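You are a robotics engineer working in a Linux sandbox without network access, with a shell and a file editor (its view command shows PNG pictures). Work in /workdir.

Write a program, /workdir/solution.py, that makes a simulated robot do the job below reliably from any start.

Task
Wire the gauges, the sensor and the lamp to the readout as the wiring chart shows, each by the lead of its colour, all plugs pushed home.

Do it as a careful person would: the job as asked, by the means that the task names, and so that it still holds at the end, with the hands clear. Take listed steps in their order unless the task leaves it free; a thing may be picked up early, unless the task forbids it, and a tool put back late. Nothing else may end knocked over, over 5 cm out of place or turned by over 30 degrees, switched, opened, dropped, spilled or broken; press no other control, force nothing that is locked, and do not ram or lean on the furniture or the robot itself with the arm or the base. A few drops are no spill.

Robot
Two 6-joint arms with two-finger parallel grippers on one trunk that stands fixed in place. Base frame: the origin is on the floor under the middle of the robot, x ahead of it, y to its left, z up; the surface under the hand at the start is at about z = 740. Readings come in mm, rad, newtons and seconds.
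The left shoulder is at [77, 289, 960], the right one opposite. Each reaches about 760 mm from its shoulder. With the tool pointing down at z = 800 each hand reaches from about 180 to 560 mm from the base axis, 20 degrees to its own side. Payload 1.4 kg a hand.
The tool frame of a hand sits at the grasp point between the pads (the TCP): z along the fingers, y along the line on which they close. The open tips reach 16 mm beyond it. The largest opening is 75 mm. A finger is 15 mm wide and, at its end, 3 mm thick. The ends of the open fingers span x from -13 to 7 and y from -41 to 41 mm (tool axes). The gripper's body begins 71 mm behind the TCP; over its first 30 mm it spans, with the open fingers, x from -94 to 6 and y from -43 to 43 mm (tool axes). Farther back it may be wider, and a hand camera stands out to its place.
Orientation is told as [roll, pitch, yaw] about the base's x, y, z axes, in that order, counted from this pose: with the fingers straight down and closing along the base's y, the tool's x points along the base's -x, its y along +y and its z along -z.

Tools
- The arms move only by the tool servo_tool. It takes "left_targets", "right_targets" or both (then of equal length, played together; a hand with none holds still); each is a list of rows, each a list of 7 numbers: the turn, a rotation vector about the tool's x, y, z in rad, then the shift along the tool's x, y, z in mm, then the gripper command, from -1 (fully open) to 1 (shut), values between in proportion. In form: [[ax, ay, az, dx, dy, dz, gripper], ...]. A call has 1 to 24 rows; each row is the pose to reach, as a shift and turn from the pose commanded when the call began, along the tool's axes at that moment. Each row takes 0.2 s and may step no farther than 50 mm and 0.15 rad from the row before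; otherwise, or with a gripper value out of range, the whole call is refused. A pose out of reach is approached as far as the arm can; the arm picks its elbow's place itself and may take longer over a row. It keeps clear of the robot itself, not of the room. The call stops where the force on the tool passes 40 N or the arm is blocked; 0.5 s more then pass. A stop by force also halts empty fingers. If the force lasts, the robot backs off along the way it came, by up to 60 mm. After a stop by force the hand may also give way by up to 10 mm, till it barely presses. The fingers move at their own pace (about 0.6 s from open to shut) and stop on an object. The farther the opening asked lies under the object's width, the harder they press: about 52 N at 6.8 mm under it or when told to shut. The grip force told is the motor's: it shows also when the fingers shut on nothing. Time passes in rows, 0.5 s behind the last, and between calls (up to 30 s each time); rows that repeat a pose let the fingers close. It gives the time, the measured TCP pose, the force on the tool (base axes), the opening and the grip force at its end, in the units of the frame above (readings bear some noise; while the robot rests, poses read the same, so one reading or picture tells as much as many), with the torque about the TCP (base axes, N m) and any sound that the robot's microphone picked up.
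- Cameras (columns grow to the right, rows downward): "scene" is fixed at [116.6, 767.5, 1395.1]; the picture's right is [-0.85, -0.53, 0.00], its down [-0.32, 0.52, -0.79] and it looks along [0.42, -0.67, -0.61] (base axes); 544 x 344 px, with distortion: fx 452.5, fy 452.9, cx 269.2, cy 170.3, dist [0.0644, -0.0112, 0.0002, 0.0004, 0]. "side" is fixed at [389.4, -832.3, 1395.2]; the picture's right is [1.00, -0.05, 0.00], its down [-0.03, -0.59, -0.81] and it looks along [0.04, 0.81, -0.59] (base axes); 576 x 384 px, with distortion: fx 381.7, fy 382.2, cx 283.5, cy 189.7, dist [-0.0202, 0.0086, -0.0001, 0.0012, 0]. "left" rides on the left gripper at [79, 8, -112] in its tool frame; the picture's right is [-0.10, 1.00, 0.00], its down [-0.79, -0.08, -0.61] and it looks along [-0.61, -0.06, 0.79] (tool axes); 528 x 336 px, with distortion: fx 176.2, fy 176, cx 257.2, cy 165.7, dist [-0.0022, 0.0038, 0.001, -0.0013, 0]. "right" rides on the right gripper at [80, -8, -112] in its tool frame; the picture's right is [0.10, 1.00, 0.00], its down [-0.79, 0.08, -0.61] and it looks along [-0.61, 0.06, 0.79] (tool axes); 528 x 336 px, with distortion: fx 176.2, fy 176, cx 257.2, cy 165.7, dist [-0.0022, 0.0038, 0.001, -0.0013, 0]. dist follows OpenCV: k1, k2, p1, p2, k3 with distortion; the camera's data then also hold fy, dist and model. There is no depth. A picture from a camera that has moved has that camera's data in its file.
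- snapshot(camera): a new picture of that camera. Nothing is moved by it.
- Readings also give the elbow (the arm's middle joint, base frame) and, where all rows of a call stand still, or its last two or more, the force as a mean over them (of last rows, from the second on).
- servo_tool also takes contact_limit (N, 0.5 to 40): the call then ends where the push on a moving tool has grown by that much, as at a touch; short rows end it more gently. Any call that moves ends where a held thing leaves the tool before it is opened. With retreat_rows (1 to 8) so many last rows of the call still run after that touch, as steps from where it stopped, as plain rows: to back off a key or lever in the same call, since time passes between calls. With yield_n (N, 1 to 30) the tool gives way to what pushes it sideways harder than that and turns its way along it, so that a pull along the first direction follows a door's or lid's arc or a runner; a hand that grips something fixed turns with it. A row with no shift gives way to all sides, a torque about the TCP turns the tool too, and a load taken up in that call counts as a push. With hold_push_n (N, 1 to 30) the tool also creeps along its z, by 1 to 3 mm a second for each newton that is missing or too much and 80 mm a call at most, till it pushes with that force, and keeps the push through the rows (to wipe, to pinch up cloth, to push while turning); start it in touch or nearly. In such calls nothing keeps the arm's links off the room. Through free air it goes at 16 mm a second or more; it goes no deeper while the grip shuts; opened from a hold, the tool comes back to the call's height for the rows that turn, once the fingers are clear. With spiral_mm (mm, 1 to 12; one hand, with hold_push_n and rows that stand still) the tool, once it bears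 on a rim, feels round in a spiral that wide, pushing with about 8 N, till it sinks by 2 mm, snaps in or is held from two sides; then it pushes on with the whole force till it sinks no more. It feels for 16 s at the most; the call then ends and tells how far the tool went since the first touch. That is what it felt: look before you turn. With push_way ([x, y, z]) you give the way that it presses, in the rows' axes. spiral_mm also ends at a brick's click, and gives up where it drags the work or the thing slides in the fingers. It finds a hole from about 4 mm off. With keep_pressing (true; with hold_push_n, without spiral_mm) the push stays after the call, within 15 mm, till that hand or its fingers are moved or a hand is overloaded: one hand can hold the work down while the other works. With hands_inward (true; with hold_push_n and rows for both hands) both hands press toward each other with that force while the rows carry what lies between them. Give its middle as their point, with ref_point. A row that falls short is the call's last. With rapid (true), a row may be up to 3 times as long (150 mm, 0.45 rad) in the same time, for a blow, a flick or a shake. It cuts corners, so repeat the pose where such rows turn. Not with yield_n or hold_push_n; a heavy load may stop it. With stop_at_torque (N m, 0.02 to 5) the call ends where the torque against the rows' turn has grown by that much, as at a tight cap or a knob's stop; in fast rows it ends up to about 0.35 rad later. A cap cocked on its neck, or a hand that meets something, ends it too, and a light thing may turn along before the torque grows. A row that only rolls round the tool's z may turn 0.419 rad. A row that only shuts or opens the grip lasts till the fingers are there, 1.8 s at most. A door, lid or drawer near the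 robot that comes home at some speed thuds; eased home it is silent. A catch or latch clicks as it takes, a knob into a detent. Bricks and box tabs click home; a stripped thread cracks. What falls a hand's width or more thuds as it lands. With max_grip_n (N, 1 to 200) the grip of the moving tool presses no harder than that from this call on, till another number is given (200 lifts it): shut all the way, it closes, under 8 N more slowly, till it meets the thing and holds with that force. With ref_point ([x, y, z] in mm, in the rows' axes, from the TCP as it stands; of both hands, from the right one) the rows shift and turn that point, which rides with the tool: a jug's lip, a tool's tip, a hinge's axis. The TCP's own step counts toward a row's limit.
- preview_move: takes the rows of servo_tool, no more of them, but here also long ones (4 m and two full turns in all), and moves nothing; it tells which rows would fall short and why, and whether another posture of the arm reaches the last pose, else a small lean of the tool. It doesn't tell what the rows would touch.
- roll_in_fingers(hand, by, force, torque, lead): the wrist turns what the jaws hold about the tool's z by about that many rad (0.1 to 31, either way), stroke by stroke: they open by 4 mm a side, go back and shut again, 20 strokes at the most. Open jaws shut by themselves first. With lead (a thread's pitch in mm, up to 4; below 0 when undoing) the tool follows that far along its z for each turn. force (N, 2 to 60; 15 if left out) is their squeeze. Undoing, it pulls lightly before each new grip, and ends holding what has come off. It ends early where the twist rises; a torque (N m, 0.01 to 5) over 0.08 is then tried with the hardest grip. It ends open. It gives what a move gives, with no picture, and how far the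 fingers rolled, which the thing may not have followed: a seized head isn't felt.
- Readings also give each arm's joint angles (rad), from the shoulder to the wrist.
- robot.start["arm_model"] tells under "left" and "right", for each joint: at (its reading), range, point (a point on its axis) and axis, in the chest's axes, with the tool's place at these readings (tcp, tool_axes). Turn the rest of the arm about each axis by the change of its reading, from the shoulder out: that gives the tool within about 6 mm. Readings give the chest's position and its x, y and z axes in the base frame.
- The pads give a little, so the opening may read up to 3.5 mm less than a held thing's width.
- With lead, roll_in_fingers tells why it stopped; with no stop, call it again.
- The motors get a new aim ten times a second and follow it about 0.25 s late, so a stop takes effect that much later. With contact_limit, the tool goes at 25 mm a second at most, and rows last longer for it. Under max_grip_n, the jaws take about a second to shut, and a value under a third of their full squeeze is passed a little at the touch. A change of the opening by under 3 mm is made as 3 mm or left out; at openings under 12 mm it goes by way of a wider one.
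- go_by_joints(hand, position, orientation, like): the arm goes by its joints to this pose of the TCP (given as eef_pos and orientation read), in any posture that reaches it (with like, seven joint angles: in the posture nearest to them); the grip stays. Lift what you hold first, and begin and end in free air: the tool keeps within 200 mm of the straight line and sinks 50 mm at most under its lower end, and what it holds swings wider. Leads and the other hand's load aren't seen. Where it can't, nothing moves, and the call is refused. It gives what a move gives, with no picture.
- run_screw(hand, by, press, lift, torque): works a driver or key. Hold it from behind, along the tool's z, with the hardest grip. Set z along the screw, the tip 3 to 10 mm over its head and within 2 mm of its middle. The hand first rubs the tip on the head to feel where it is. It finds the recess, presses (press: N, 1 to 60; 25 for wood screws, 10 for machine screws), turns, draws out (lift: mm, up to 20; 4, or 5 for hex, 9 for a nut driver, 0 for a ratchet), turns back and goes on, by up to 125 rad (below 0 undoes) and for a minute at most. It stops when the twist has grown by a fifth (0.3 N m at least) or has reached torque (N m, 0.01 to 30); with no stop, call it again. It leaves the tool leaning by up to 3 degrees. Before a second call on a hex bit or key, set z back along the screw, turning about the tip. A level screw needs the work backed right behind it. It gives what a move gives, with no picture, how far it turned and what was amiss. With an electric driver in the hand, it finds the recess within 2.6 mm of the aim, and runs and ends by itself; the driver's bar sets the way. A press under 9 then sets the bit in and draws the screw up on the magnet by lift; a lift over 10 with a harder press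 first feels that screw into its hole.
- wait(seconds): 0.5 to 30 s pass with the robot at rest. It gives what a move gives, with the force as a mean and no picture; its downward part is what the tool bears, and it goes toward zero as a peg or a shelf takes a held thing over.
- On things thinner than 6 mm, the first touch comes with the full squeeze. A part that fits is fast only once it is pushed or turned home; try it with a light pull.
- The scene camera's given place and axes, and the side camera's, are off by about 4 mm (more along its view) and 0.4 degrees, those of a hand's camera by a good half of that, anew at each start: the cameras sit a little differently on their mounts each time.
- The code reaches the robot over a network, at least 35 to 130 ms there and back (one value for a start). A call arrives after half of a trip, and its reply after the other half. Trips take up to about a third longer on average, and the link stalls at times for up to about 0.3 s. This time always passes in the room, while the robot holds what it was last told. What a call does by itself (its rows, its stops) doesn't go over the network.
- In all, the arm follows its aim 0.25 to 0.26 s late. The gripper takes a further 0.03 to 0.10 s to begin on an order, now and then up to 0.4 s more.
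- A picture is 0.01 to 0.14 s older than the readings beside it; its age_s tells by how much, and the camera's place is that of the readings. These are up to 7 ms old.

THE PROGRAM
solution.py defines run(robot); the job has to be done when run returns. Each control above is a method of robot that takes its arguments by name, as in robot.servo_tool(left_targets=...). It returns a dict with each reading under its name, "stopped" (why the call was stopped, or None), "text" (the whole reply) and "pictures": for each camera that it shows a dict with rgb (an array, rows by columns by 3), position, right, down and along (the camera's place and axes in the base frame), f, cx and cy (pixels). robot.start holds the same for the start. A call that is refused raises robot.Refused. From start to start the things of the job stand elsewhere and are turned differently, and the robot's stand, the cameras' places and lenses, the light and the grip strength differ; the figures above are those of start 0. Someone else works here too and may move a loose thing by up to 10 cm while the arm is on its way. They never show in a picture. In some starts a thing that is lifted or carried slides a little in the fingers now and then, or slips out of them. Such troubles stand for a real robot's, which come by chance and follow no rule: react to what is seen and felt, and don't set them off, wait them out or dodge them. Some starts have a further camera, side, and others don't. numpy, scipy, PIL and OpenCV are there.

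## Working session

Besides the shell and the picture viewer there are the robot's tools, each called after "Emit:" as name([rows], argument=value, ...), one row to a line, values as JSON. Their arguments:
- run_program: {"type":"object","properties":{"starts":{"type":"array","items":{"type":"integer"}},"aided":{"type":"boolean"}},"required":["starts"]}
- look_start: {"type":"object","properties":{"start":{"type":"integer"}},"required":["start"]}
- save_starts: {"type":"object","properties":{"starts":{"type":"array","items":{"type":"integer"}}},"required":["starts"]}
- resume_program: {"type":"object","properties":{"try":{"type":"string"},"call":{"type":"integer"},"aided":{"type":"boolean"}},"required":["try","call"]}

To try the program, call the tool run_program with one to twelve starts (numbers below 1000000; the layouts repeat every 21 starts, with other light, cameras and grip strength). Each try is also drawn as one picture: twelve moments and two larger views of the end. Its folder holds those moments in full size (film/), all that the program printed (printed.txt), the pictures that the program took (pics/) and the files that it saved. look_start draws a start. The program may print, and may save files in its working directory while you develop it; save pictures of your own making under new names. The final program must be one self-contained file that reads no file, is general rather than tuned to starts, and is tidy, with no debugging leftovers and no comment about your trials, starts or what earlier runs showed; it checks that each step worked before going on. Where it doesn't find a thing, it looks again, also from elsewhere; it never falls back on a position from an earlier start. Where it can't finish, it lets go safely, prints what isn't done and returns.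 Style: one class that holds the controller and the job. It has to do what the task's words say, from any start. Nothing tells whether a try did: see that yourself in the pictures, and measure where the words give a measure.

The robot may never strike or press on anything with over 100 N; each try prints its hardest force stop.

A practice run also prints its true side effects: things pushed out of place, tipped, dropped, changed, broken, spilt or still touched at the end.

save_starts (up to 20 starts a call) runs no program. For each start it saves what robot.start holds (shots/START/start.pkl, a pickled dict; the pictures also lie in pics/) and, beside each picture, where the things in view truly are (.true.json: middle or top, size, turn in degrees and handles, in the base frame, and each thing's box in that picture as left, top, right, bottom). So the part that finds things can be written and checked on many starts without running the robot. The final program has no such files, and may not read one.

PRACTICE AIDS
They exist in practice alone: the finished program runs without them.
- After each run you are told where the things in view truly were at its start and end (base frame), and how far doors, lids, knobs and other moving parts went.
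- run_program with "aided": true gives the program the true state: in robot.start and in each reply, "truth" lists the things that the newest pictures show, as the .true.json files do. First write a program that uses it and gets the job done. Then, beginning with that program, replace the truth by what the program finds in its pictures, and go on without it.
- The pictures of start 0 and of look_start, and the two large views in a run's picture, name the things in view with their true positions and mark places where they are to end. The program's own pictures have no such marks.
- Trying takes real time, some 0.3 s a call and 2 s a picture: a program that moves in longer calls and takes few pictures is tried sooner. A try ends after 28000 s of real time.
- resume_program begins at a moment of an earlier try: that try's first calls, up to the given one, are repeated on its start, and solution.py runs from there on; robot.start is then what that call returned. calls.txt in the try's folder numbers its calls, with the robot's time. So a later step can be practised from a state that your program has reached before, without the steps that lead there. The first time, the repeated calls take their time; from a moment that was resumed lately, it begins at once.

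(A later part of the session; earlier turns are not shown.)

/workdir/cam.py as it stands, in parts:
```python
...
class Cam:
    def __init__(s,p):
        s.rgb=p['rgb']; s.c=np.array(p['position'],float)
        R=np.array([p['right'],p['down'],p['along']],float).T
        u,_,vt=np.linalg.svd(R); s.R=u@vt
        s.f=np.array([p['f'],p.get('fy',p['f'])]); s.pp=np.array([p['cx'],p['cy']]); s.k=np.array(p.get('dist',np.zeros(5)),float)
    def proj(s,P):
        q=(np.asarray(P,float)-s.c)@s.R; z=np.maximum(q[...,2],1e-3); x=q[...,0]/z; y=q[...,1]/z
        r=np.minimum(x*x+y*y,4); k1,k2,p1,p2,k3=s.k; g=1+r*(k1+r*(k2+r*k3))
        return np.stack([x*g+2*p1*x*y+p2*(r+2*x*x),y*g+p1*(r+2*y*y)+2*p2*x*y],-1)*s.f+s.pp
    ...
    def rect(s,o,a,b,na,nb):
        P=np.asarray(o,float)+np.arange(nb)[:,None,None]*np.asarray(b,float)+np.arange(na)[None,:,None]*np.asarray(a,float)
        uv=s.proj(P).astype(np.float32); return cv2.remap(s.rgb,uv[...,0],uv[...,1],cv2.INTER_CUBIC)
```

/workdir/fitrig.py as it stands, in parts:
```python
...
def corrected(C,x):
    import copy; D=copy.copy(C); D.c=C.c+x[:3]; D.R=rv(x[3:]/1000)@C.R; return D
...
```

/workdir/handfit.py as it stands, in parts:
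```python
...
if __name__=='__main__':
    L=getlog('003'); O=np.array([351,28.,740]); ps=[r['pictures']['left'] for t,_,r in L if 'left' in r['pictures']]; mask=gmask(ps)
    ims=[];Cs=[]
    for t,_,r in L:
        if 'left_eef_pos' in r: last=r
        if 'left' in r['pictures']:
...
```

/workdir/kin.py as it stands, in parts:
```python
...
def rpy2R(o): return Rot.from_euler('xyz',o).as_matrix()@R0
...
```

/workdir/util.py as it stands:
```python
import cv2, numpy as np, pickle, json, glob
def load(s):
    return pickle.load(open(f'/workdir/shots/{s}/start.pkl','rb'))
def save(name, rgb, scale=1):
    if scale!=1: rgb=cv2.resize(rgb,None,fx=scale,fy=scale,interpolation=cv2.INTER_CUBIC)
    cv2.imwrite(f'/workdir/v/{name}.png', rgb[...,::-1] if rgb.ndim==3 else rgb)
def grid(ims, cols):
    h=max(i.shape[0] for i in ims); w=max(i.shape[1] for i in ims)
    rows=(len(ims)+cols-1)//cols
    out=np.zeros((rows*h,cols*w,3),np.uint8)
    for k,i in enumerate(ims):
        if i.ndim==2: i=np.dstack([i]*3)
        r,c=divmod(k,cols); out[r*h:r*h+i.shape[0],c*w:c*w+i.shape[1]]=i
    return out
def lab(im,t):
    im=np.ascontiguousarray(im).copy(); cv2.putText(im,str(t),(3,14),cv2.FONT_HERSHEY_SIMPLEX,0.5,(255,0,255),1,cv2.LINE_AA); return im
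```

View /workdir/v/a.png

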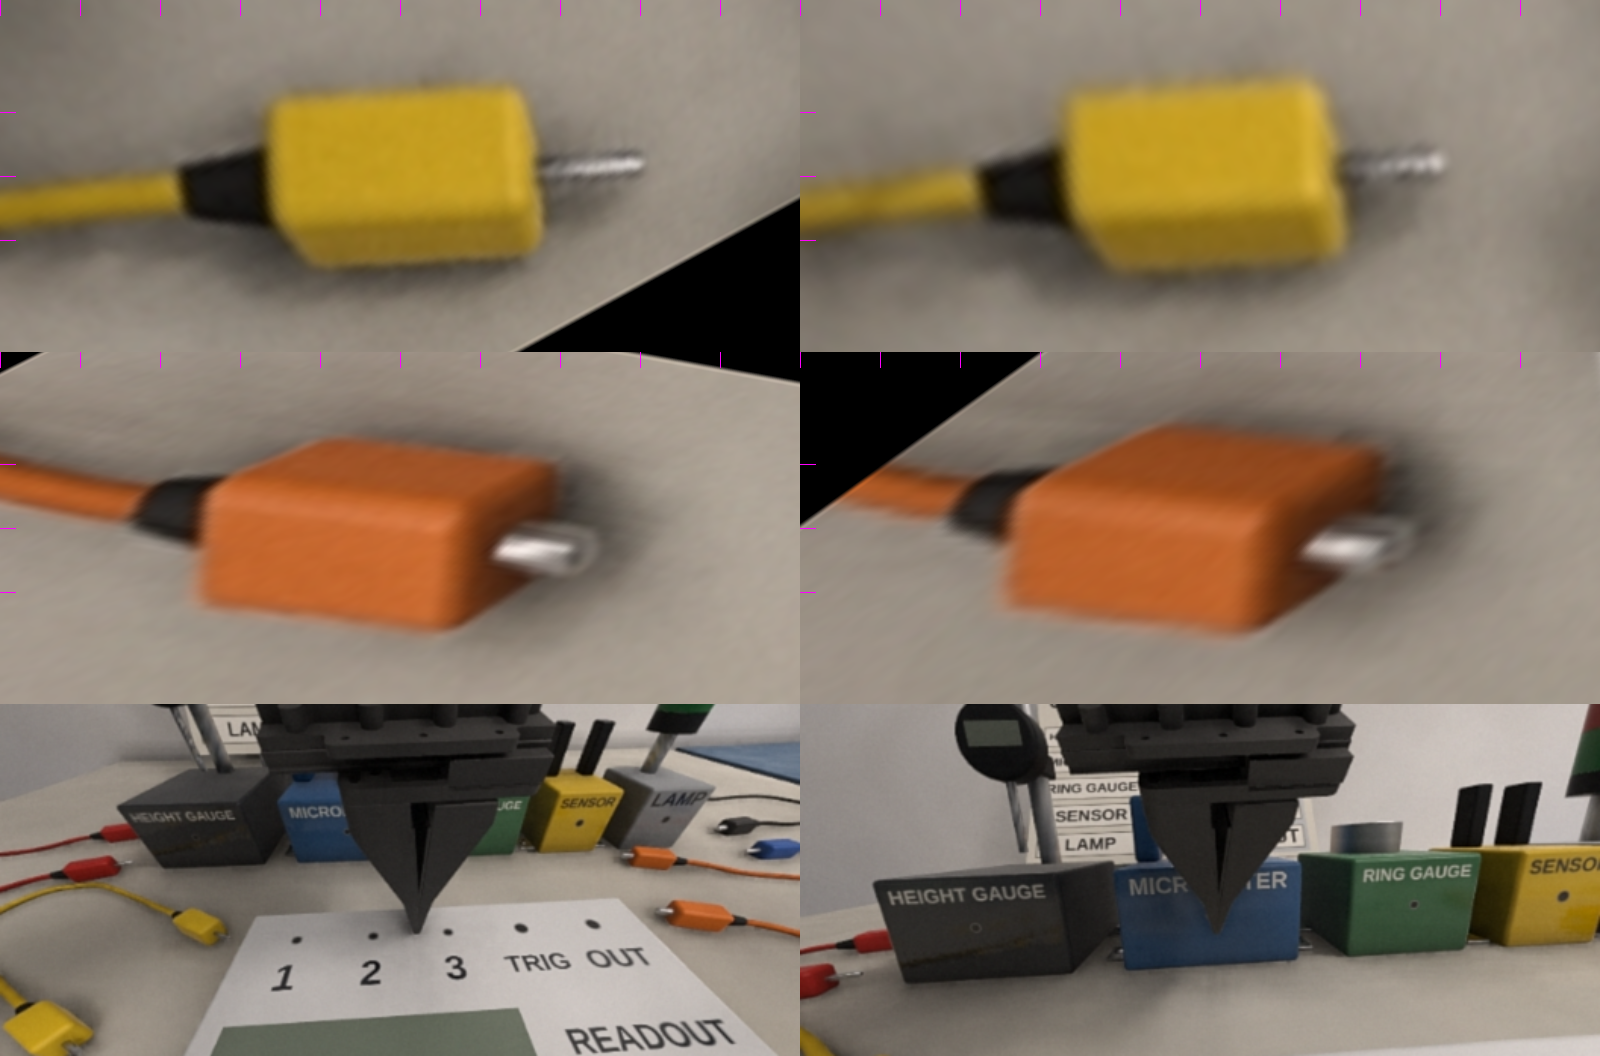

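```bash
cd /workdir; cat > t4.py <<'E'
from handfit import *
B_,O,X,Y=pickle.load(open('rig.pkl','rb'))
def cam(s,c): return F.corrected(Cam(load(s)['pictures'][c]),X[2*s+(c=='side')])
def ticks(im,a0,da,b0,db,st):
    im=im.copy(); H,W=im.shape[:2]
    for a in range(-1000,1300,st):
        u=int((a-a0)/da); v=int((a-b0)/db)
        if 0<=u<W: cv2.line(im,(u,0),(u,8),(255,0,255)); cv2.putText(im,str(a),(u-10,20),0,.35,(255,0,255))
        if 25<=v<H: cv2.line(im,(0,v),(8,v),(255,0,255)); cv2.putText(im,str(a),(10,v+3),0,.35,(255,0,255))
    return im
ims=[]
for s,c in((12,'scene'),(25,'scene')):
    ims.append(ticks(cam(s,c).rect(O[s]+[700,900,0],[0,-2.2,0],[-2.2,0,0],800,420),900,-2.2,700,-2.2,100))
# side elevation of the lamp / height gauge
ims.append(ticks(cam(7,'scene').rect(O[7]+[100,-235,220],[.55,0,0],[0,0,-.55],400,420),100,.55,220,-.55,20))
ims[-1]=np.hstack([ims[-1],ticks(cam(18,'scene').rect(O[18]+[100,205,220],[.55,0,0],[0,0,-.55],400,420),100,.55,220,-.55,20)])
ims.append(ticks(cam(18,'scene').rect(O[18]+[210,280,220],[0,-.7,0],[0,0,-.55],800,420),280,-.7,220,-.55,40))
# hand silhouette in its own x-z plane
d=load(7); p=np.array(d['left_eef_pos']); C=cam(7,'scene')
g=lambda i:(255*(i/255.)**0.6).astype(np.uint8)
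ims.append(g(ticks(C.rect(p+[-130,0,240],[.7,0,0],[0,0,-.65],400,420),-130,.7,240,-.65,20)))
d=load(23); p=np.array(d['left_eef_pos']); C=cam(23,'scene')
ims[-1]=np.hstack([ims[-1],g(ticks(C.rect(p+[-130,0,240],[.7,0,0],[0,0,-.65],400,420),-130,.7,240,-.65,20))])
ims.append(g(ticks(cam(25,'scene').rect([300,700,850],[0,-1.75,0],[-1.75,0,0],800,420),700,-1.75,300,-1.75,100)))
save('a',grid(ims,2))
E
python3 t4.py
```

```text
(no output)
```

View /workdir/v/a.png

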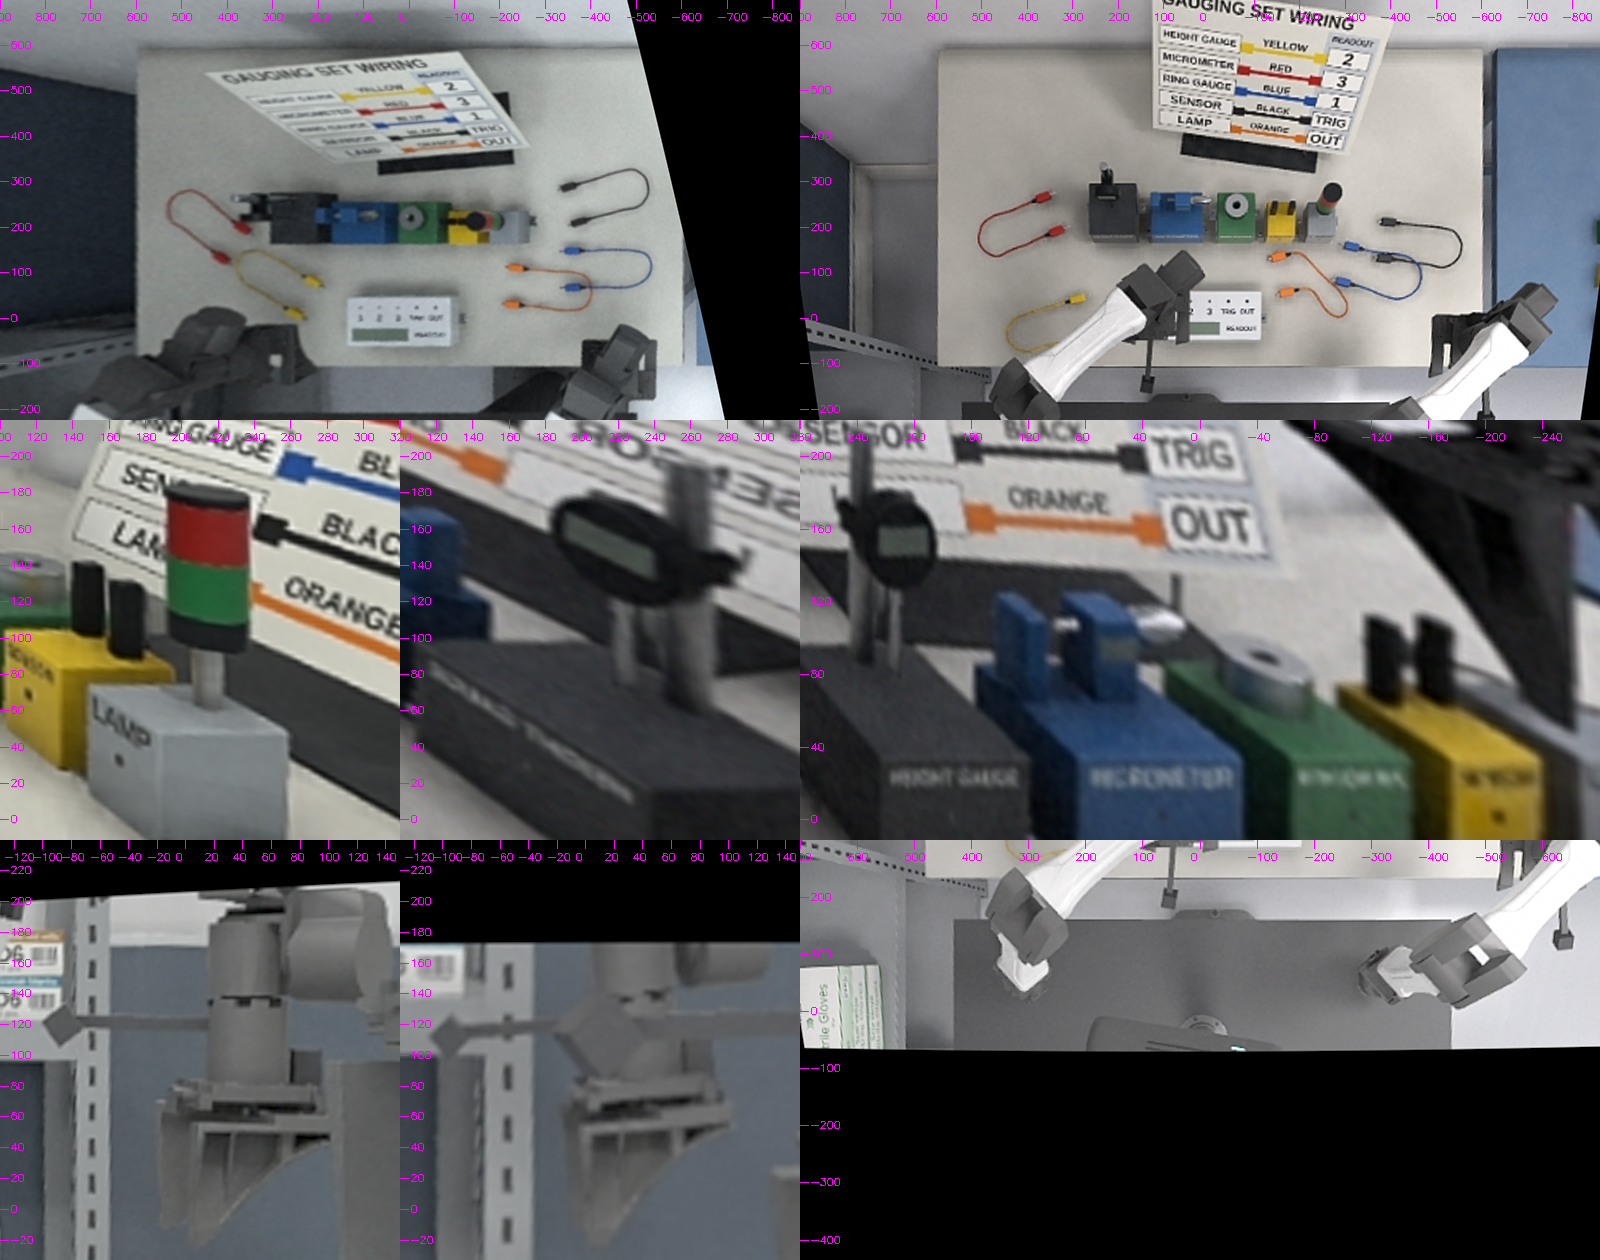

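```bash
cd /workdir; cat > t5.py <<'E'
from util import *; from cam import *; from kin import *
np.set_printoptions(precision=2,suppress=True,linewidth=200)
ims=[]
for h in('left','right'):
    d=load(0); C=Cam(d['pictures'][h]); R=rpy2R(d[h+'_orientation']); p=np.array(d[h+'_eef_pos'])
    print(h,(C.c-p)@R,(R.T@C.R).round(4).tolist())
    print(C.proj(p+np.array([[0,0,0],[7,37.5,16],[7,-37.5,16],[7,0,16]])@R.T))
    row=[]
    for s in (0,1,3,7,12,17,20,33):
        im=load(s)['pictures'][h]['rgb'][125:175,185:345]; im=cv2.resize((255*(im/255.)**.6).astype(np.uint8),None,fx=2.5,fy=2.5,interpolation=cv2.INTER_CUBIC); ims.append(lab(im,h+str(s)))
save('a',grid(ims,4))
print([load(s)['left_gripper_width'] for s in range(5)],[(load(s)['pictures']['left']['cx'],load(s)['pictures']['left']['dist'][0]) for s in range(5)])
S={}
for s in range(40):
    d=load(s)
    for c in d['pictures']:
        C=Cam(d['pictures'][c]); hsv=cv2.cvtColor(C.rgb.astype(np.float32)/255,cv2.COLOR_RGB2HSV)
        for t in json.load(open(f'shots/{s}/pics/000_{c}.true.json'))['things']:
            if 'plug' in t['name'] and 'box' in t:
                l,tp,r,b=t['box']
                if (r-l)*(b-tp)<200: continue
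                w=hsv[(tp+b)//2-1:(tp+b)//2+2,(l+r)//2-1:(l+r)//2+2].reshape(-1,3).copy(); w[:,0]=(w[:,0]+60)%360-60
                S.setdefault(t['name'],[]).append(np.median(w,0))
for k,v in S.items(): print(k,len(v),np.percentile(v,[3,15,50,85,97],axis=0).T.round(2).tolist())
E
python3 t5.py
```

```text
left [  79.96    8.14 -111.3 ] [[-0.1006, -0.787, -0.6087], [0.9949, -0.0799, -0.0612], [-0.0005, -0.6118, 0.791]]
[[257.06 159.91]
 [301.99 137.74]
 [211.74 145.7 ]
 [256.2  141.77]]
right [  80.21   -7.56 -112.18] [[0.0961, -0.7859, -0.6108], [0.9954, 0.0758, 0.0591], [-0.0002, -0.6137, 0.7896]]
[[256.93 159.03]
 [301.94 144.77]
 [212.11 137.15]
 [257.75 141.01]]
[75.0, 74.9, 75.0, 75.1, 75.0] [(257.2, np.float64(-0.0022)), (257.2, np.float64(-0.0022)), (257.2, np.float64(-0.0022)), (257.2, np.float64(-0.0022)), (257.2, np.float64(-0.0022))]
yellow plug 148 [[45.02, 46.13, 47.93, 49.64, 53.17], [0.64, 0.7, 0.78, 0.82, 0.84], [0.58, 0.65, 0.75, 0.83, 0.92]]
red plug 83 [[-0.8, 0.64, 1.67, 2.23, 2.77], [0.57, 0.66, 0.73, 0.76, 0.78], [0.38, 0.41, 0.52, 0.59, 0.68]]
blue plug 106 [[218.74, 219.47, 220.23, 221.25, 221.8], [0.56, 0.58, 0.61, 0.68, 0.71], [0.47, 0.55, 0.65, 0.71, 0.75]]
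black plug 40 [[0.0, 17.0, 200.0, 240.0, 240.0], [0.02, 0.02, 0.03, 0.06, 0.08], [0.17, 0.18, 0.21, 0.24, 0.27]]
orange plug 103 [[22.7, 23.43, 24.51, 25.41, 26.11], [0.67, 0.7, 0.76, 0.79, 0.83], [0.68, 0.76, 0.86, 0.93, 1.0]]
```

View /workdir/v/a.png

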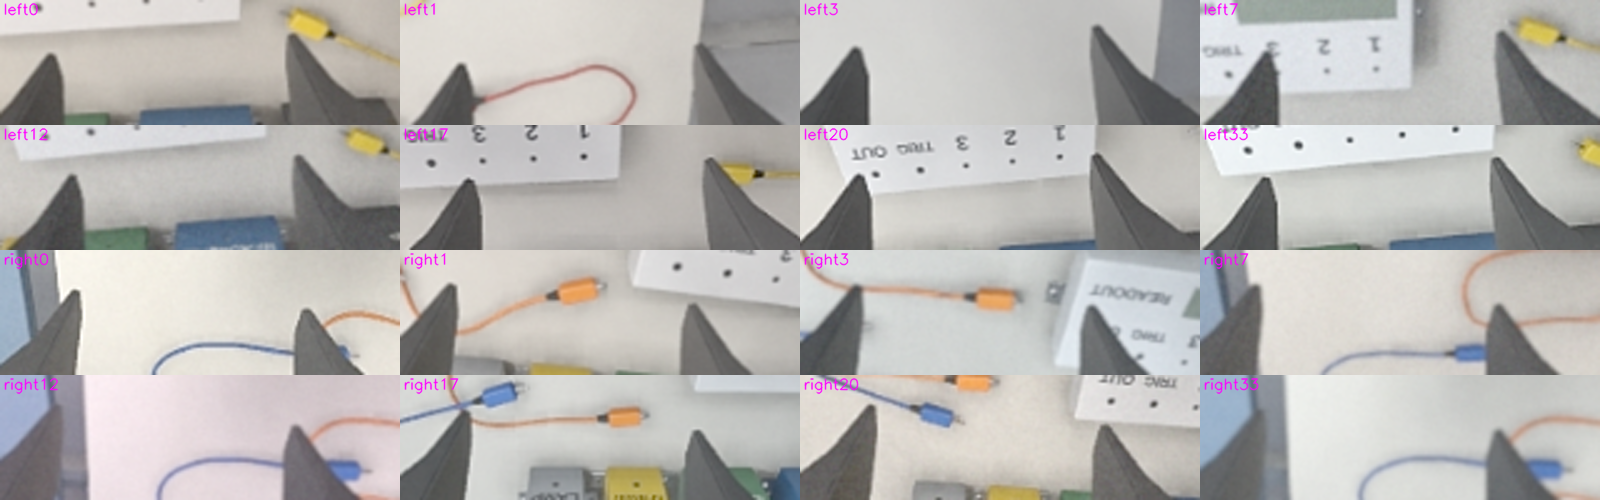

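```bash
cd /workdir; mkdir -p src; cat > src/00_head.py <<'E'
"""Wire the gauges, the sensor and the lamp to the readout.

All planning is done in the bench frame: its origin is on the table under the middle of the
readout, x points at the instruments and z up.  Lengths are in mm, poses are 4 x 4 matrices.
A plug's frame sits in the middle of its body, with z along the pin and y across the fingers.
"""
from dataclasses import dataclass, replace

import cv2
import numpy as np
from scipy.spatial.transform import Rotation

HANDS = ("left", "right")
SIDE = {"left": 1, "right": -1}
JOINTS = [0, 1, 3, 4, 5, 6]                     # the readings carry one dummy joint
STIFFNESS = np.array([330e3, 400e3, 300e3, 16e3, 15e3, 15e3])      # N mm / rad
TABLE_HEIGHT = 740.0
FULL_OPENING = 75.0

# Housings as x0, x1, y0, y1, height.
HOUSINGS = {
    "readout": (-52, 52, -110, 110, 38),
    "height gauge": (166, 276, 155, 255, 62),
    "micrometer": (166, 256, 15, 125, 62),
    "ring gauge": (166, 256, -95, -15, 62),
    "sensor": (166, 236, -180, -120, 62),
    "lamp": (166, 236, -265, -205, 62),
}
HOUSING_ROUNDING = 1.5
DISPLAY = (-41, -13, -22, 98)
# What stands on the housings, and the room that the chart takes.
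FITTINGS = ((205, 268, 175, 235, 200), (205, 245, -15, 118, 112), (200, 252, -82, -28, 86),
            (202, 226, -176, -124, 110), (190, 236, -258, -212, 184))
CHART_ROOM = (305, 600, -330, 330, 330)
TABLE = (-105, 595, -600, 600)
SHELF = (-200, 162, -440, 440, 800, 875)        # the robot's own, in the base frame

DEVICE_SOCKETS = {name: (166, (box[2] + box[3]) / 2, 32)
                  for name, box in HOUSINGS.items() if name != "readout"}
READOUT_SOCKETS = {name: (31, y, 38)
                   for name, y in zip(("1", "2", "3", "TRIG", "OUT"), (80, 40, 0, -40, -80))}
SOCKETS = {**DEVICE_SOCKETS, **READOUT_SOCKETS}
WIDE_SOCKETS = ("sensor", "lamp", "TRIG", "OUT")

HUES = {"red": 2, "orange": 24.5, "yellow": 48, "blue": 221, "green": 135}
PIN_LENGTH = {"yellow": 14, "red": 14, "blue": 14, "black": 10, "orange": 10}
PLUG_HALF = np.array([8.0, 8.0, 16.0])
PLUG_ROUNDING = 2.0
FINGERTIP = np.array([7.0, 0.0, 16.0])          # the corner of the fingers next to the camera


class Trouble(Exception):
    """A step did not work out; the job may try it again."""


# ---------------------------------------------------------------- geometry

def pose(rotation=np.eye(3), position=(0, 0, 0)):
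    result = np.eye(4)
    result[:3, :3], result[:3, 3] = rotation, position
    return result


def shift(x, y=None, z=None):
    return pose(position=x if y is None else (x, y, z))


def turn(vector):
    return pose(cv2.Rodrigues(np.asarray(vector, float))[0])


def screw(twist):
    """The pose for a shift (mm) and a rotation vector (rad), given as six numbers."""
    return shift(twist[:3]) @ turn(twist[3:])


def twist_of(frame):
    return np.r_[frame[:3, 3], Rotation.from_matrix(frame[:3, :3]).as_rotvec()]


def inverse(frame):
    return pose(frame[:3, :3].T, -frame[:3, :3].T @ frame[:3, 3])


def carry(frame, points):
    return np.asarray(points, float) @ frame[:3, :3].T + frame[:3, 3]


def unit(vectors):
    return vectors / (np.linalg.norm(vectors, axis=-1, keepdims=True) + 1e-12)


def nearest_rotation(matrix):
    u, _, vt = np.linalg.svd(np.asarray(matrix, float))
    return u @ vt


def tool_pose(position, heading=0.0, tilt=0.0):
    """Fingers down, then leaning forward by tilt, the whole turned to heading (degrees)."""
    return (shift(position) @ turn([0, 0, np.radians(heading)])
            @ turn([0, np.radians(180 - tilt), 0]))


def lying_plug(x, y, heading):
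    return tool_pose((x, y, PLUG_HALF[0]), heading, 90)


def heading_of(frame):
    return np.degrees(np.arctan2(-frame[0, 1], frame[1, 1]))


def box_limits(boxes):
    """Lower and upper corners of boxes that stand on the table."""
    boxes = np.array(list(boxes), float)
    return np.c_[boxes[:, [0, 2]], np.zeros(len(boxes))], boxes[:, [1, 3, 4]]


def box_distance(points, low, high):
    """From each point to the nearest box; below zero inside one."""
    gap = np.maximum(low - points[..., None, :], points[..., None, :] - high)
    return (np.linalg.norm(np.maximum(gap, 0), axis=-1) + np.minimum(gap.max(-1), 0)).min(-1)


def hidden(points, eye, low, high):
    """Which points lie behind or inside one of the boxes, seen from the eye."""
    way = (eye - points)[..., None, :] + 1e-9
    a, b = (low - points[..., None, :]) / way, (high - points[..., None, :]) / way
    enter, leave = np.minimum(a, b).max(-1), np.maximum(a, b).min(-1)
    return ((leave > np.maximum(enter, 0)) & (enter < 1)).any(-1)


def box_outline(centre, half, rounding, eye, spacing):
    """Points and directions on the edges that the eye sees of a rounded box.

    The third result tells which of them are on its silhouette.
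    """
    points, ways, outer = [], [], []
    for axis in range(3):
        a, b = (axis + 1) % 3, (axis + 2) % 3
        reach = half[axis] - rounding - 0.5
        steps = np.linspace(-reach, reach, max(3, int(2 * reach / spacing)))
        for sign_a, sign_b in ((1, 1), (1, -1), (-1, 1), (-1, -1)):
            out = np.zeros(3)
            out[a], out[b] = sign_a, sign_b
            core = centre + out * (half - rounding)
            facing = (eye - core) * out
            seen = int(facing[a] > rounding) + int(facing[b] > rounding)
            if not seen:
                continue
            way = np.eye(3)[axis]
            normal = unit(out if seen == 2 else np.cross(way, eye - core))
            normal = normal * np.sign(normal @ out)
            points += [core + rounding * normal + s * way for s in steps]
            ways += [way] * len(steps)
            outer += [seen == 1] * len(steps)
    return np.array(points), np.array(ways), np.array(outer)


def hand_spheres(opening):
    """Spheres (x, y, z, radius) that wrap the gripper and its camera, in the tool frame."""
    gap = opening / 2
    finger = [(3, 2, 12, 4), (-6, 2, 12, 4), (0, 4, 1, 7), (-14, 4, 0, 7), (-4, 6, -16, 10),
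              (-26, 5, -16, 9), (-8, 10, -42, 15), (-42, 9, -38, 13), (-66, 8, -50, 10),
              (-87, 6, -58, 8)]
    fingers = [(x, side * (gap + y), z, r) for x, y, z, r in finger for side in (1, -1)]
    body = [(x, y, -76, 16) for x in (-10, -44, -78) for y in (-30, 0, 30)]
    body += [(-44, 0, z, 33) for z in (-105, -140, -175)]
    camera = [(x, 0, -120, 8) for x in (5, 25, 45, 62)] + [(86, 0, -120, 21)]
    return np.array(fingers + body + camera, float)


@dataclass
class Chain:
    """An arm's joints, as axes in space at the angles `rest`."""

    rest: np.ndarray
    limits: np.ndarray
    points: np.ndarray
    axes: np.ndarray
    tool: np.ndarray

    def links(self, angles):
        """The tool's pose, and each joint's point and axis."""
        frame, points, axes = np.eye(4), [], []
        for point, axis, angle in zip(self.points, self.axes, angles - self.rest):
            points.append(frame[:3, :3] @ point + frame[:3, 3])
            axes.append(frame[:3, :3] @ axis)
            rotation = cv2.Rodrigues(axis * angle)[0]
            frame = frame @ pose(rotation, point - rotation @ point)
        return frame @ self.tool, np.array(points), np.array(axes)

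    def jacobian(self, angles):
        tool, points, axes = self.links(angles)
        return tool, np.vstack([np.cross(axes, tool[:3, 3] - points).T, axes.T])

    def solve(self, goal, seed=None):
        """Joint angles for a tool pose, or None if the arm cannot take it."""
        if seed is None:
            offset = goal[:3, 3] - self.points[0]
            azimuth = np.arctan2(offset[1], offset[0])
            roll = (np.radians(heading_of(goal)) - azimuth + np.pi) % (2 * np.pi) - np.pi
            seed = np.array([azimuth * self.axes[0, 2], 0.7, 1.5, 0.5, np.pi / 2,
                             -np.clip(roll, -1.6, 1.6) * self.axes[0, 2]])
        weights = np.array([1, 1, 1, 200, 200, 200.0])
        angles = seed
        for _ in range(25):
            tool, jacobian = self.jacobian(angles)
            error = weights * np.r_[goal[:3, 3] - tool[:3, 3], twist_of(goal @ inverse(tool))[3:]]
            if np.abs(error).max() < 0.05:
                return angles
            jacobian = jacobian * weights[:, None]
            step = np.linalg.solve(jacobian.T @ jacobian + 25 * np.eye(6), jacobian.T @ error)
            angles = np.clip(angles + step * min(1, 0.5 / np.abs(step).max()), *self.limits.T)
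        return None

    def slack(self, angles):
        """How far (degrees) the nearest joint is from its stop."""
        return np.degrees(np.minimum(angles - self.limits[:, 0], self.limits[:, 1] - angles).min())

    def spheres(self, angles, opening):
        """Spheres round the hand, then the wrist and the forearm."""
        tool, points, axes = self.links(angles)
        hand = hand_spheres(opening)
        hand[:, :3] = carry(tool, hand[:, :3])
        arm = [(*(points[4] + 25 * axes[4]), 38), (*(points[3] + points[4]) / 2, 38)]
        arm += [(*(points[3] + s * (points[2] - points[3])), 42) for s in np.linspace(0, 1, 6)]
        return np.vstack([hand, arm])


E
cat > src/10_vision.py <<'E'
# ---------------------------------------------------------------- vision

@dataclass
class View:
    """A picture with its camera; `blocked` marks where the robot hides the scene."""

    rgb: np.ndarray
    frame: np.ndarray
    focal: np.ndarray
    centre: np.ndarray
    lens: np.ndarray
    blocked: np.ndarray

    @classmethod
    def of(cls, picture):
        rotation = nearest_rotation(np.array([picture[k] for k in ("right", "down", "along")]).T)
        return cls(picture["rgb"].astype(np.float32), pose(rotation, picture["position"]),
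                   np.array([picture["f"], picture.get("fy", picture["f"])]),
                   np.array([picture["cx"], picture["cy"]]),
                   np.array(picture.get("dist", np.zeros(5)), float),
                   np.zeros(picture["rgb"].shape[:2], np.float32))

    @property
    def eye(self):
        return self.frame[:3, 3]

    def moved(self, correction):
        return replace(self, frame=correction @ self.frame)

    def project(self, points):
        local = (np.asarray(points, float) - self.eye) @ self.frame[:3, :3]
        depth = np.maximum(local[..., 2], 1.0)
        x, y = local[..., 0] / depth, local[..., 1] / depth
        k1, k2, p1, p2, k3 = self.lens
        r = np.minimum(x * x + y * y, 3.5)
        gain = 1 + r * (k1 + r * (k2 + r * k3))
        return self.centre + self.focal * np.stack(
            [x * gain + 2 * p1 * x * y + p2 * (r + 2 * x * x),
             y * gain + 2 * p2 * x * y + p1 * (r + 2 * y * y)], -1)

    def rays(self, pixels):
        normal = (np.asarray(pixels, float).reshape(-1, 1, 2) - self.centre) / self.focal
        normal = cv2.undistortPoints(normal, np.eye(3), self.lens).reshape(-1, 2)
        return unit(np.c_[normal, np.ones(len(normal))] @ self.frame[:3, :3].T)

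    def sees(self, pixels):
        return sample(self.blocked, pixels, outside=1.0) < 0.01

    def block(self, spheres):
        """Mark the picture where these spheres are."""
        around = np.linspace(0, 2 * np.pi, 12, endpoint=False)[:, None]
        for *middle, radius in spheres:
            way = middle - self.eye
            distance = np.linalg.norm(way)
            if way @ self.frame[:3, 2] < 1.2 * radius:
                continue
            a = unit(np.cross(way, self.frame[:3, 1]))
            rim = np.cos(around) * a + np.sin(around) * np.cross(way / distance, a)
            rim = self.project(middle + rim * radius / np.sqrt(1 - (radius / distance) ** 2))
            cv2.fillConvexPoly(self.blocked, np.clip(rim, -9999, 9999).round().astype(np.int32), 1)


def sample(image, pixels, outside=None, method=cv2.INTER_LINEAR):
    """The image's values at pixels of any shape; beyond its border `outside`, or the border's."""
    shape = pixels.shape[:-1]
    flat = np.clip(pixels, -9999, 9999).reshape(-1, 2).astype(np.float32)
    count = len(flat)
    flat = np.vstack([flat, np.zeros((1024 - count % 1024, 2), np.float32)]).reshape(-1, 1024, 2)
    border = cv2.BORDER_REPLICATE if outside is None else cv2.BORDER_CONSTANT
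    values = cv2.remap(image, flat, None, method, borderMode=border, borderValue=outside or 0)
    return values.reshape((-1,) + image.shape[2:])[:count].reshape(shape + image.shape[2:])


def ramp(values, low, high):
    return np.clip((values - low) / (high - low), 0, 1)


def likeness(rgb, colour):
    """For each pixel, from 0 to 1, how much it has this colour."""
    hue, saturation, value = np.moveaxis(cv2.cvtColor(rgb / 255, cv2.COLOR_RGB2HSV), -1, 0)
    if colour == "black":
        bright = np.percentile(value, 80)
        return ramp(value / bright, 0.66, 0.36) * ramp(saturation * value / bright, 0.2, 0.1)
    off = np.abs((hue - HUES[colour] + 180) % 360 - 180)
    width = 25 if colour in ("blue", "green") else 12
    return ramp(off, width + 2, width - 4) * ramp(saturation, 0.22, 0.52) * ramp(value, 0.08, 0.16)


def image_normals(view, points, ways):
    pixels = view.project(points)
    along = unit(view.project(points + 0.5 * ways) - pixels)
    return pixels, along, np.stack([-along[..., 1], along[..., 0]], -1)


def find_edges(view, points, ways, reach):
    """Search across each projected edge for the picture's; gives pixels, normals, strength."""
    pixels, along, normal = image_normals(view, points, ways)
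    steps = np.arange(-reach - 1, reach + 1.01, 0.25)
    grid = (pixels[:, None, None] + normal[:, None, None] * steps[:, None, None]
            + along[:, None, None] * np.array([-1.0, 0, 1])[:, None])
    profile = sample(view.rgb, grid, method=cv2.INTER_CUBIC).mean(2)
    change = np.linalg.norm(profile[:, 6:] - profile[:, :-6], axis=2)
    peak = change.argmax(1)
    inner = np.clip(peak, 1, change.shape[1] - 2)
    a, b, c = (change[np.arange(len(peak)), inner + k] for k in (-1, 0, 1))
    offset = steps[inner + 3] + 0.125 * (a - c) / np.minimum(a - 2 * b + c, -1e-6)
    found = pixels + normal * offset[:, None]
    clear = view.sees(found + 2 * normal) & view.sees(found - 2 * normal)
    return found, normal, np.where((peak == inner) & clear, b, 0)


def edge_evidence(view, points, ways, frames, blur):
    """For each of the frames, how well the picture's edges back the edges carried by it."""
    image = cv2.GaussianBlur(view.rgb, (0, 0), blur)
    across = blur * image_normals(view, points, ways)[2]
    pixels = view.project(points @ frames[:, :3, :3].swapaxes(1, 2) + frames[:, None, :3, 3])
    change = np.linalg.norm(sample(image, pixels + across) - sample(image, pixels - across), axis=2)
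    return ((np.minimum(change, 35) - 12) * view.sees(pixels)).sum(1)


def fit_step(view, frame, points, found, normals, weights, scale, prior):
    """One robust step that moves `frame` (in its own axes) so that its points meet the picture's.

    The prior is the frame that was expected and the inverse of its covariance.
    """
    pixels = view.project(carry(frame, points))
    error = ((found - pixels) * normals).sum(1)
    slope = np.stack([((view.project(carry(frame, points + step)) - pixels) * normals).sum(1) * 10
                      for step in 0.1 * np.eye(3)], 1)
    jacobian = np.c_[slope, np.cross(points, slope)]
    weights = weights / (1 + (error / scale) ** 2) ** 2
    expected, information = prior
    total = jacobian.T @ (jacobian * weights[:, None]) + information
    pull = jacobian.T @ (weights * error) + information @ twist_of(inverse(frame) @ expected)
    return frame @ screw(np.linalg.solve(total, pull)), error, total


def spread(millimetres, degrees):
    """The inverse covariance of a pose with these standard deviations."""
    return np.diag(1 / np.r_[np.ones(3) * millimetres, np.radians(np.ones(3) * degrees)] ** 2)


def bench_edges(view):
    """The edges of the housings and of the display that this view can see, and their weights."""
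    low, high = box_limits(HOUSINGS.values())
    parts = [box_outline((a + b) / 2, (b - a) / 2, HOUSING_ROUNDING, view.eye, 7)
             for a, b in zip(low, high)]
    x0, x1, y0, y1 = DISPLAY
    top = HOUSINGS["readout"][4]
    long = [(x, y, top) for x in (x0, x1) for y in np.linspace(y0 + 3, y1 - 3, 18)]
    short = [(x, y, top) for y in (y0, y1) for x in np.linspace(x0 + 3, x1 - 3, 6)]
    parts.append((np.array(long + short), np.repeat(np.eye(3)[[1, 0]], [36, 12], 0), np.ones(48)))
    points, ways, outer = (np.concatenate(part) for part in zip(*parts))
    keep = ~hidden(points, view.eye, low + 1.2, high - 1.2) & view.sees(view.project(points))
    keep &= (points - view.eye) @ view.frame[:3, 2] > 25
    weights = np.where(outer, 1.0, 0.3) * np.where(points[:, 2] < 3, 0.5, 1)
    return points[keep], ways[keep], weights[keep]


def socket_frame(name):
    """At the socket's mouth, with z the way in."""
    return tool_pose(SOCKETS[name], 0, 90 if name in DEVICE_SOCKETS else 0)


def find_socket(view, name, reach=2.0):
    """The pixel of a socket's dark hole in its light ring, or None."""
    frame = socket_frame(name)
    radius = 3.0 if name in WIDE_SOCKETS else 2.0
    around = np.linspace(0, 2 * np.pi, 12, endpoint=False)
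    circle = np.c_[np.cos(around), np.sin(around), np.zeros(12)]
    hole, ring = (view.project(carry(frame, circle * r)) for r in (0.45 * radius, radius + 0.8))
    if (unit(frame[:3, 3] - view.eye) @ frame[:3, 2] < 0.3 or np.ptp(ring, axis=0).min() < 3.5
            or not view.sees(ring).all()):
        return None
    steps = np.arange(-reach, reach + 0.01, 0.1)
    moves = np.stack(np.meshgrid(steps, steps), -1).reshape(-1, 1, 2)
    grey = np.log(view.rgb.mean(2) + 10)
    inside, outside = (sample(grey, p + moves, method=cv2.INTER_CUBIC) for p in (hole, ring))
    score = outside.mean(1) - inside.mean(1)
    best = score.argmax()
    even = (outside[best] - inside[best].mean()).min() > 0.3 * score[best]
    if score[best] < 0.12 or not even or np.abs(moves[best]).max() > reach - 0.15:
        return None
    return view.project(frame[:3, 3]) + moves[best, 0]


def register(view, pivot, millimetres, degrees, search=0.0):
    """Correct a view's pose by the bench that it shows.

    The view may be off by a shift and a turn about the pivot of these standard deviations;
    turns of up to `search` degrees are tried first.  Gives the correction and the number of
    edge points that back it.
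    """
    correction = np.eye(4)
    points, ways, _ = bench_edges(view)
    if len(points) < 30:
        return correction, 0
    if search:
        steps = np.radians(np.arange(-search, search + 0.01, 1.0))
        turns = np.stack(np.meshgrid(steps, steps, steps), -1).reshape(-1, 3)
        frames = np.array([shift(pivot) @ turn(v) @ shift(-pivot) for v in turns])
        correction = inverse(frames[edge_evidence(view, points, ways, frames, 2.0).argmax()])
    prior = (shift(pivot), spread(millimetres, degrees))
    frame = inverse(correction) @ shift(pivot)
    points, ways, weights = bench_edges(view.moved(correction))
    holes = {}
    for reach in (6, 5, 4, 3, 2.5, 2, 1.5, 1.5, 1.5):
        now = view.moved(shift(pivot) @ inverse(frame))
        found, normals, strength = find_edges(now, points, ways, reach)
        if reach == 2:
            holes = {name: find_socket(now, name) for name in SOCKETS}
            holes = {name: pixel for name, pixel in holes.items() if pixel is not None}
        spots = np.reshape([SOCKETS[name] for name in holes], (-1, 3)).repeat(2, 0)
        pixels = np.reshape(list(holes.values()), (-1, 2)).repeat(2, 0)
        frame, error, _ = fit_step(
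            view, frame, np.vstack([points, spots]) - pivot, np.vstack([found, pixels]),
            np.vstack([normals, np.tile(np.eye(2), (len(holes), 1))]),
            np.r_[2 * weights * ramp(strength, 8, 30), np.full(len(spots), 25.0)],
            reach / 2, prior)
    backing = int(((np.abs(error[:len(points)]) < 0.8) & (strength > 15)).sum())
    return shift(pivot) @ inverse(frame), backing


def locate_bench(views):
    """The bench frame in the base frame, from views given in the base frame."""
    marks = {"blue": "micrometer", "green": "ring gauge", "yellow": "sensor"}
    grid = np.stack(np.meshgrid(np.arange(200, 520, 5.0), np.arange(-260, 260, 5.0),
                                [TABLE_HEIGHT], indexing="ij"), -1).reshape(-1, 3)
    score = np.zeros(len(grid))
    for view in views:
        for colour, name in marks.items():
            x0, x1, y0, y1, top = HOUSINGS[name]
            spots = [(x, y, z) for y in np.linspace(y0 + 6, y1 - 6, 4)
                     for x, z in ((x0, 8), (x0, 30), (x0 + 6, top), (x0 + 25, top), (x1 - 5, top))]
            image = cv2.GaussianBlur(likeness(view.rgb, colour), (0, 0), 1.5)
            score += sample(image, view.project(grid[:, None] + spots), outside=0.0).mean(1)
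    rough = shift(grid[score.argmax()])
    steps = np.arange(-36, 37, 3.0)
    frames = np.array([shift(x, y, 0) @ turn([0, 0, np.radians(angle)])
                       for x in steps for y in steps for angle in range(-6, 7, 2)])
    score = np.zeros(len(frames))
    for view in views:
        view = view.moved(inverse(rough))
        points, ways, _ = bench_edges(view)
        if len(points):
            score += edge_evidence(view, points[::2], ways[::2], frames, 1.5)
    return rough @ frames[score.argmax()]


E
cat > build.sh <<'E'
#!/bin/sh
cd /workdir; cat src/*.py > wiring.py
E
chmod +x build.sh; ./build.sh; cat > t6.py <<'E'
import time, pickle, numpy as np
from wiring import *; import util
np.set_printoptions(precision=2,suppress=True,linewidth=200)
for s in range(0,40):
    d=util.load(s); t=time.time(); out=[]
    for names in (('scene',),('scene','side')):
        vs=[View.of(d['pictures'][c]) for c in names]
        b=locate_bench(vs); out.append(twist_of(b)[[0,1,5]]*[1,1,57.3])
    v=vs[0].moved(inverse(b)); c,n=register(v,np.array([100,0,30.]),10,2)
    print(s,*out,n,twist_of(b@inverse(c))*[1,1,1,57,57,57],round(time.time()-t,1))
E
python3 t6.py
```

```text
0 [347.  36.   0.] [349.  35.   0.] 451 [354.63  24.16 730.45   0.1    0.4    0.16] 1.3
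1 [ 349. -112.    0.] [ 349. -118.    0.] 458 [ 345.11 -112.75  747.7     0.14    0.21    0.09] 1.3
2 [ 347. -119.    0.] [ 348. -120.    0.] 410 [ 351.91 -112.09  738.18    0.01    0.37    0.  ] 1.3
3 [411. -61.   0.] [405. -70.   0.] 448 [402.65 -63.66 734.3    0.67  -0.12  -0.05] 1.2
4 [362. -66.   0.] [354. -68.   0.] 378 [355.9  -70.33 742.56   0.24  -0.57   0.03] 1.2
5 [398. -73.   0.] [398. -73.   0.] 517 [401.35 -69.32 734.45   0.15   0.17   0.06] 0.9
6 [405. -16.   0.] [405. -16.   0.] 501 [403.94 -19.38 742.27  -0.11   0.07   0.16] 1.1
7 [352. -21.   0.] [351. -28.   0.] 406 [352.55 -24.1  742.5    0.05   0.15  -0.21] 0.8
8 [354. -12.   0.] [354. -16.   0.] 412 [354.1  -21.82 731.37   0.31  -0.16   0.4 ] 0.9
9 [300.  23.   0.] [299.  25.   0.] 381 [299.42  22.66 742.21  -0.28  -0.41   0.06] 1.1
10 [349. -75.   0.] [349. -75.   0.] 436 [347.42 -74.27 738.35  -0.04  -0.25  -0.07] 0.8
11 [303. -31.   0.] [301. -28.   0.] 390 [304.65 -27.64 743.79  -0.38  -0.3    0.06] 0.8
12 [353.  84.   0.] [356.  83.   0.] 413 [354.18  82.81 746.51   0.38   0.41   0.1 ] 0.8
13 [400. -76.   0.] [399. -76.   0.] 483 [400.91 -78.94 738.35  -0.23  -0.07   0.15] 0.9
14 [349.  35.   0.] [349.  35.   0.] 435 [354.06  29.82 735.91   0.19   0.01  -0.15] 0.9
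15 [399. -26.   0.] [399. -21.   0.] 462 [401.45 -20.35 734.94   0.03  -0.04   0.37] 0.9
16 [411. -32.   0.] [409. -28.   0.] 468 [409.03 -32.77 741.31  -0.22  -0.26   0.02] 0.9
17 [361.  70.   0.] [358.  74.   0.] 470 [358.36  74.16 746.3   -0.54   0.16   0.18] 0.8
18 [371.  63.   0.] [372.  62.   0.] 445 [362.59  72.6  749.05  -0.23  -0.3   -0.06] 1.0
19 [ 304. -127.    0.] [ 304. -125.    0.] 389 [ 307.3  -122.85  736.11   -0.21   -0.42   -0.05] 1.1
20 [352.  34.   0.] [351.  30.   0.] 483 [353.19  32.42 740.95  -0.12   0.37   0.19] 1.0
21 [343.  40.   0.] [349.  27.   0.] 413 [345.25  35.5  745.12   0.58   0.5    0.24] 0.9
22 [ 347. -125.    0.] [ 349. -128.    0.] 496 [ 348.54 -125.64  736.1    -0.24    0.31   -0.43] 1.0
23 [ 342. -131.    0.] [ 346. -125.    0.] 414 [ 346.89 -122.61  737.16   -0.29    0.56    0.03] 0.9
24 [411. -71.   0.] [406. -67.   0.] 502 [411.15 -71.63 742.45   0.17  -0.29  -0.25] 0.9
25 [354. -78.   0.] [352. -75.   0.] 448 [351.43 -76.26 738.79   0.14  -0.13  -0.09] 0.9
26 [398. -68.   0.] [396. -60.   0.] 509 [398.36 -67.64 743.76   0.3    0.2    0.05] 1.0
27 [396. -25.   0.] [396. -22.   0.] 495 [394.68 -24.27 742.14   0.04   0.51  -0.04] 0.9
28 [336. -16.   0.] [346. -13.   0.] 478 [337.11 -15.82 744.42   0.23   0.46   0.51] 0.9
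29 [354. -25.   0.] [354. -23.   0.] 450 [354.41 -21.72 743.4   -0.06   0.06   0.04] 0.9
30 [307.  27.   0.] [306.  31.   0.] 418 [302.67  31.53 746.35  -0.1    0.31   0.24] 0.9
31 [340. -71.   0.] [346. -66.   0.] 418 [341.52 -67.96 740.4    0.19   0.84   0.05] 0.9
32 [299.  -9.   0.] [297. -20.   0.] 400 [299.37 -11.86 741.17  -0.02  -0.08   0.49] 0.8
33 [346.  84.   0.] [349.  80.   0.] 511 [346.91  81.8  744.63   0.44   0.51   0.23] 0.8
34 [401. -64.   0.] [398. -67.   0.] 406 [403.87 -65.46 744.41   0.22   0.33  -0.15] 0.8
35 [347.  39.   0.] [350.  32.   0.] 456 [356.7   23.77 730.75   0.22   0.3    0.09] 0.9
36 [410. -21.   0.] [406. -17.   0.] 460 [409.62 -21.67 739.84   0.03   0.24   0.31] 0.8
37 [403. -24.   0.] [401. -23.   0.] 324 [400.3  -15.61 746.97  -0.02  -0.45  -0.17] 0.8
38 [347.  79.   0.] [347.  79.   0.] 427 [351.26  75.88 735.57   0.17   0.07  -0.1 ] 0.9
39 [354.  85.   0.] [356.  83.   0.] 463 [356.16  83.47 741.37  -0.18   0.08   0.35] 0.8
```

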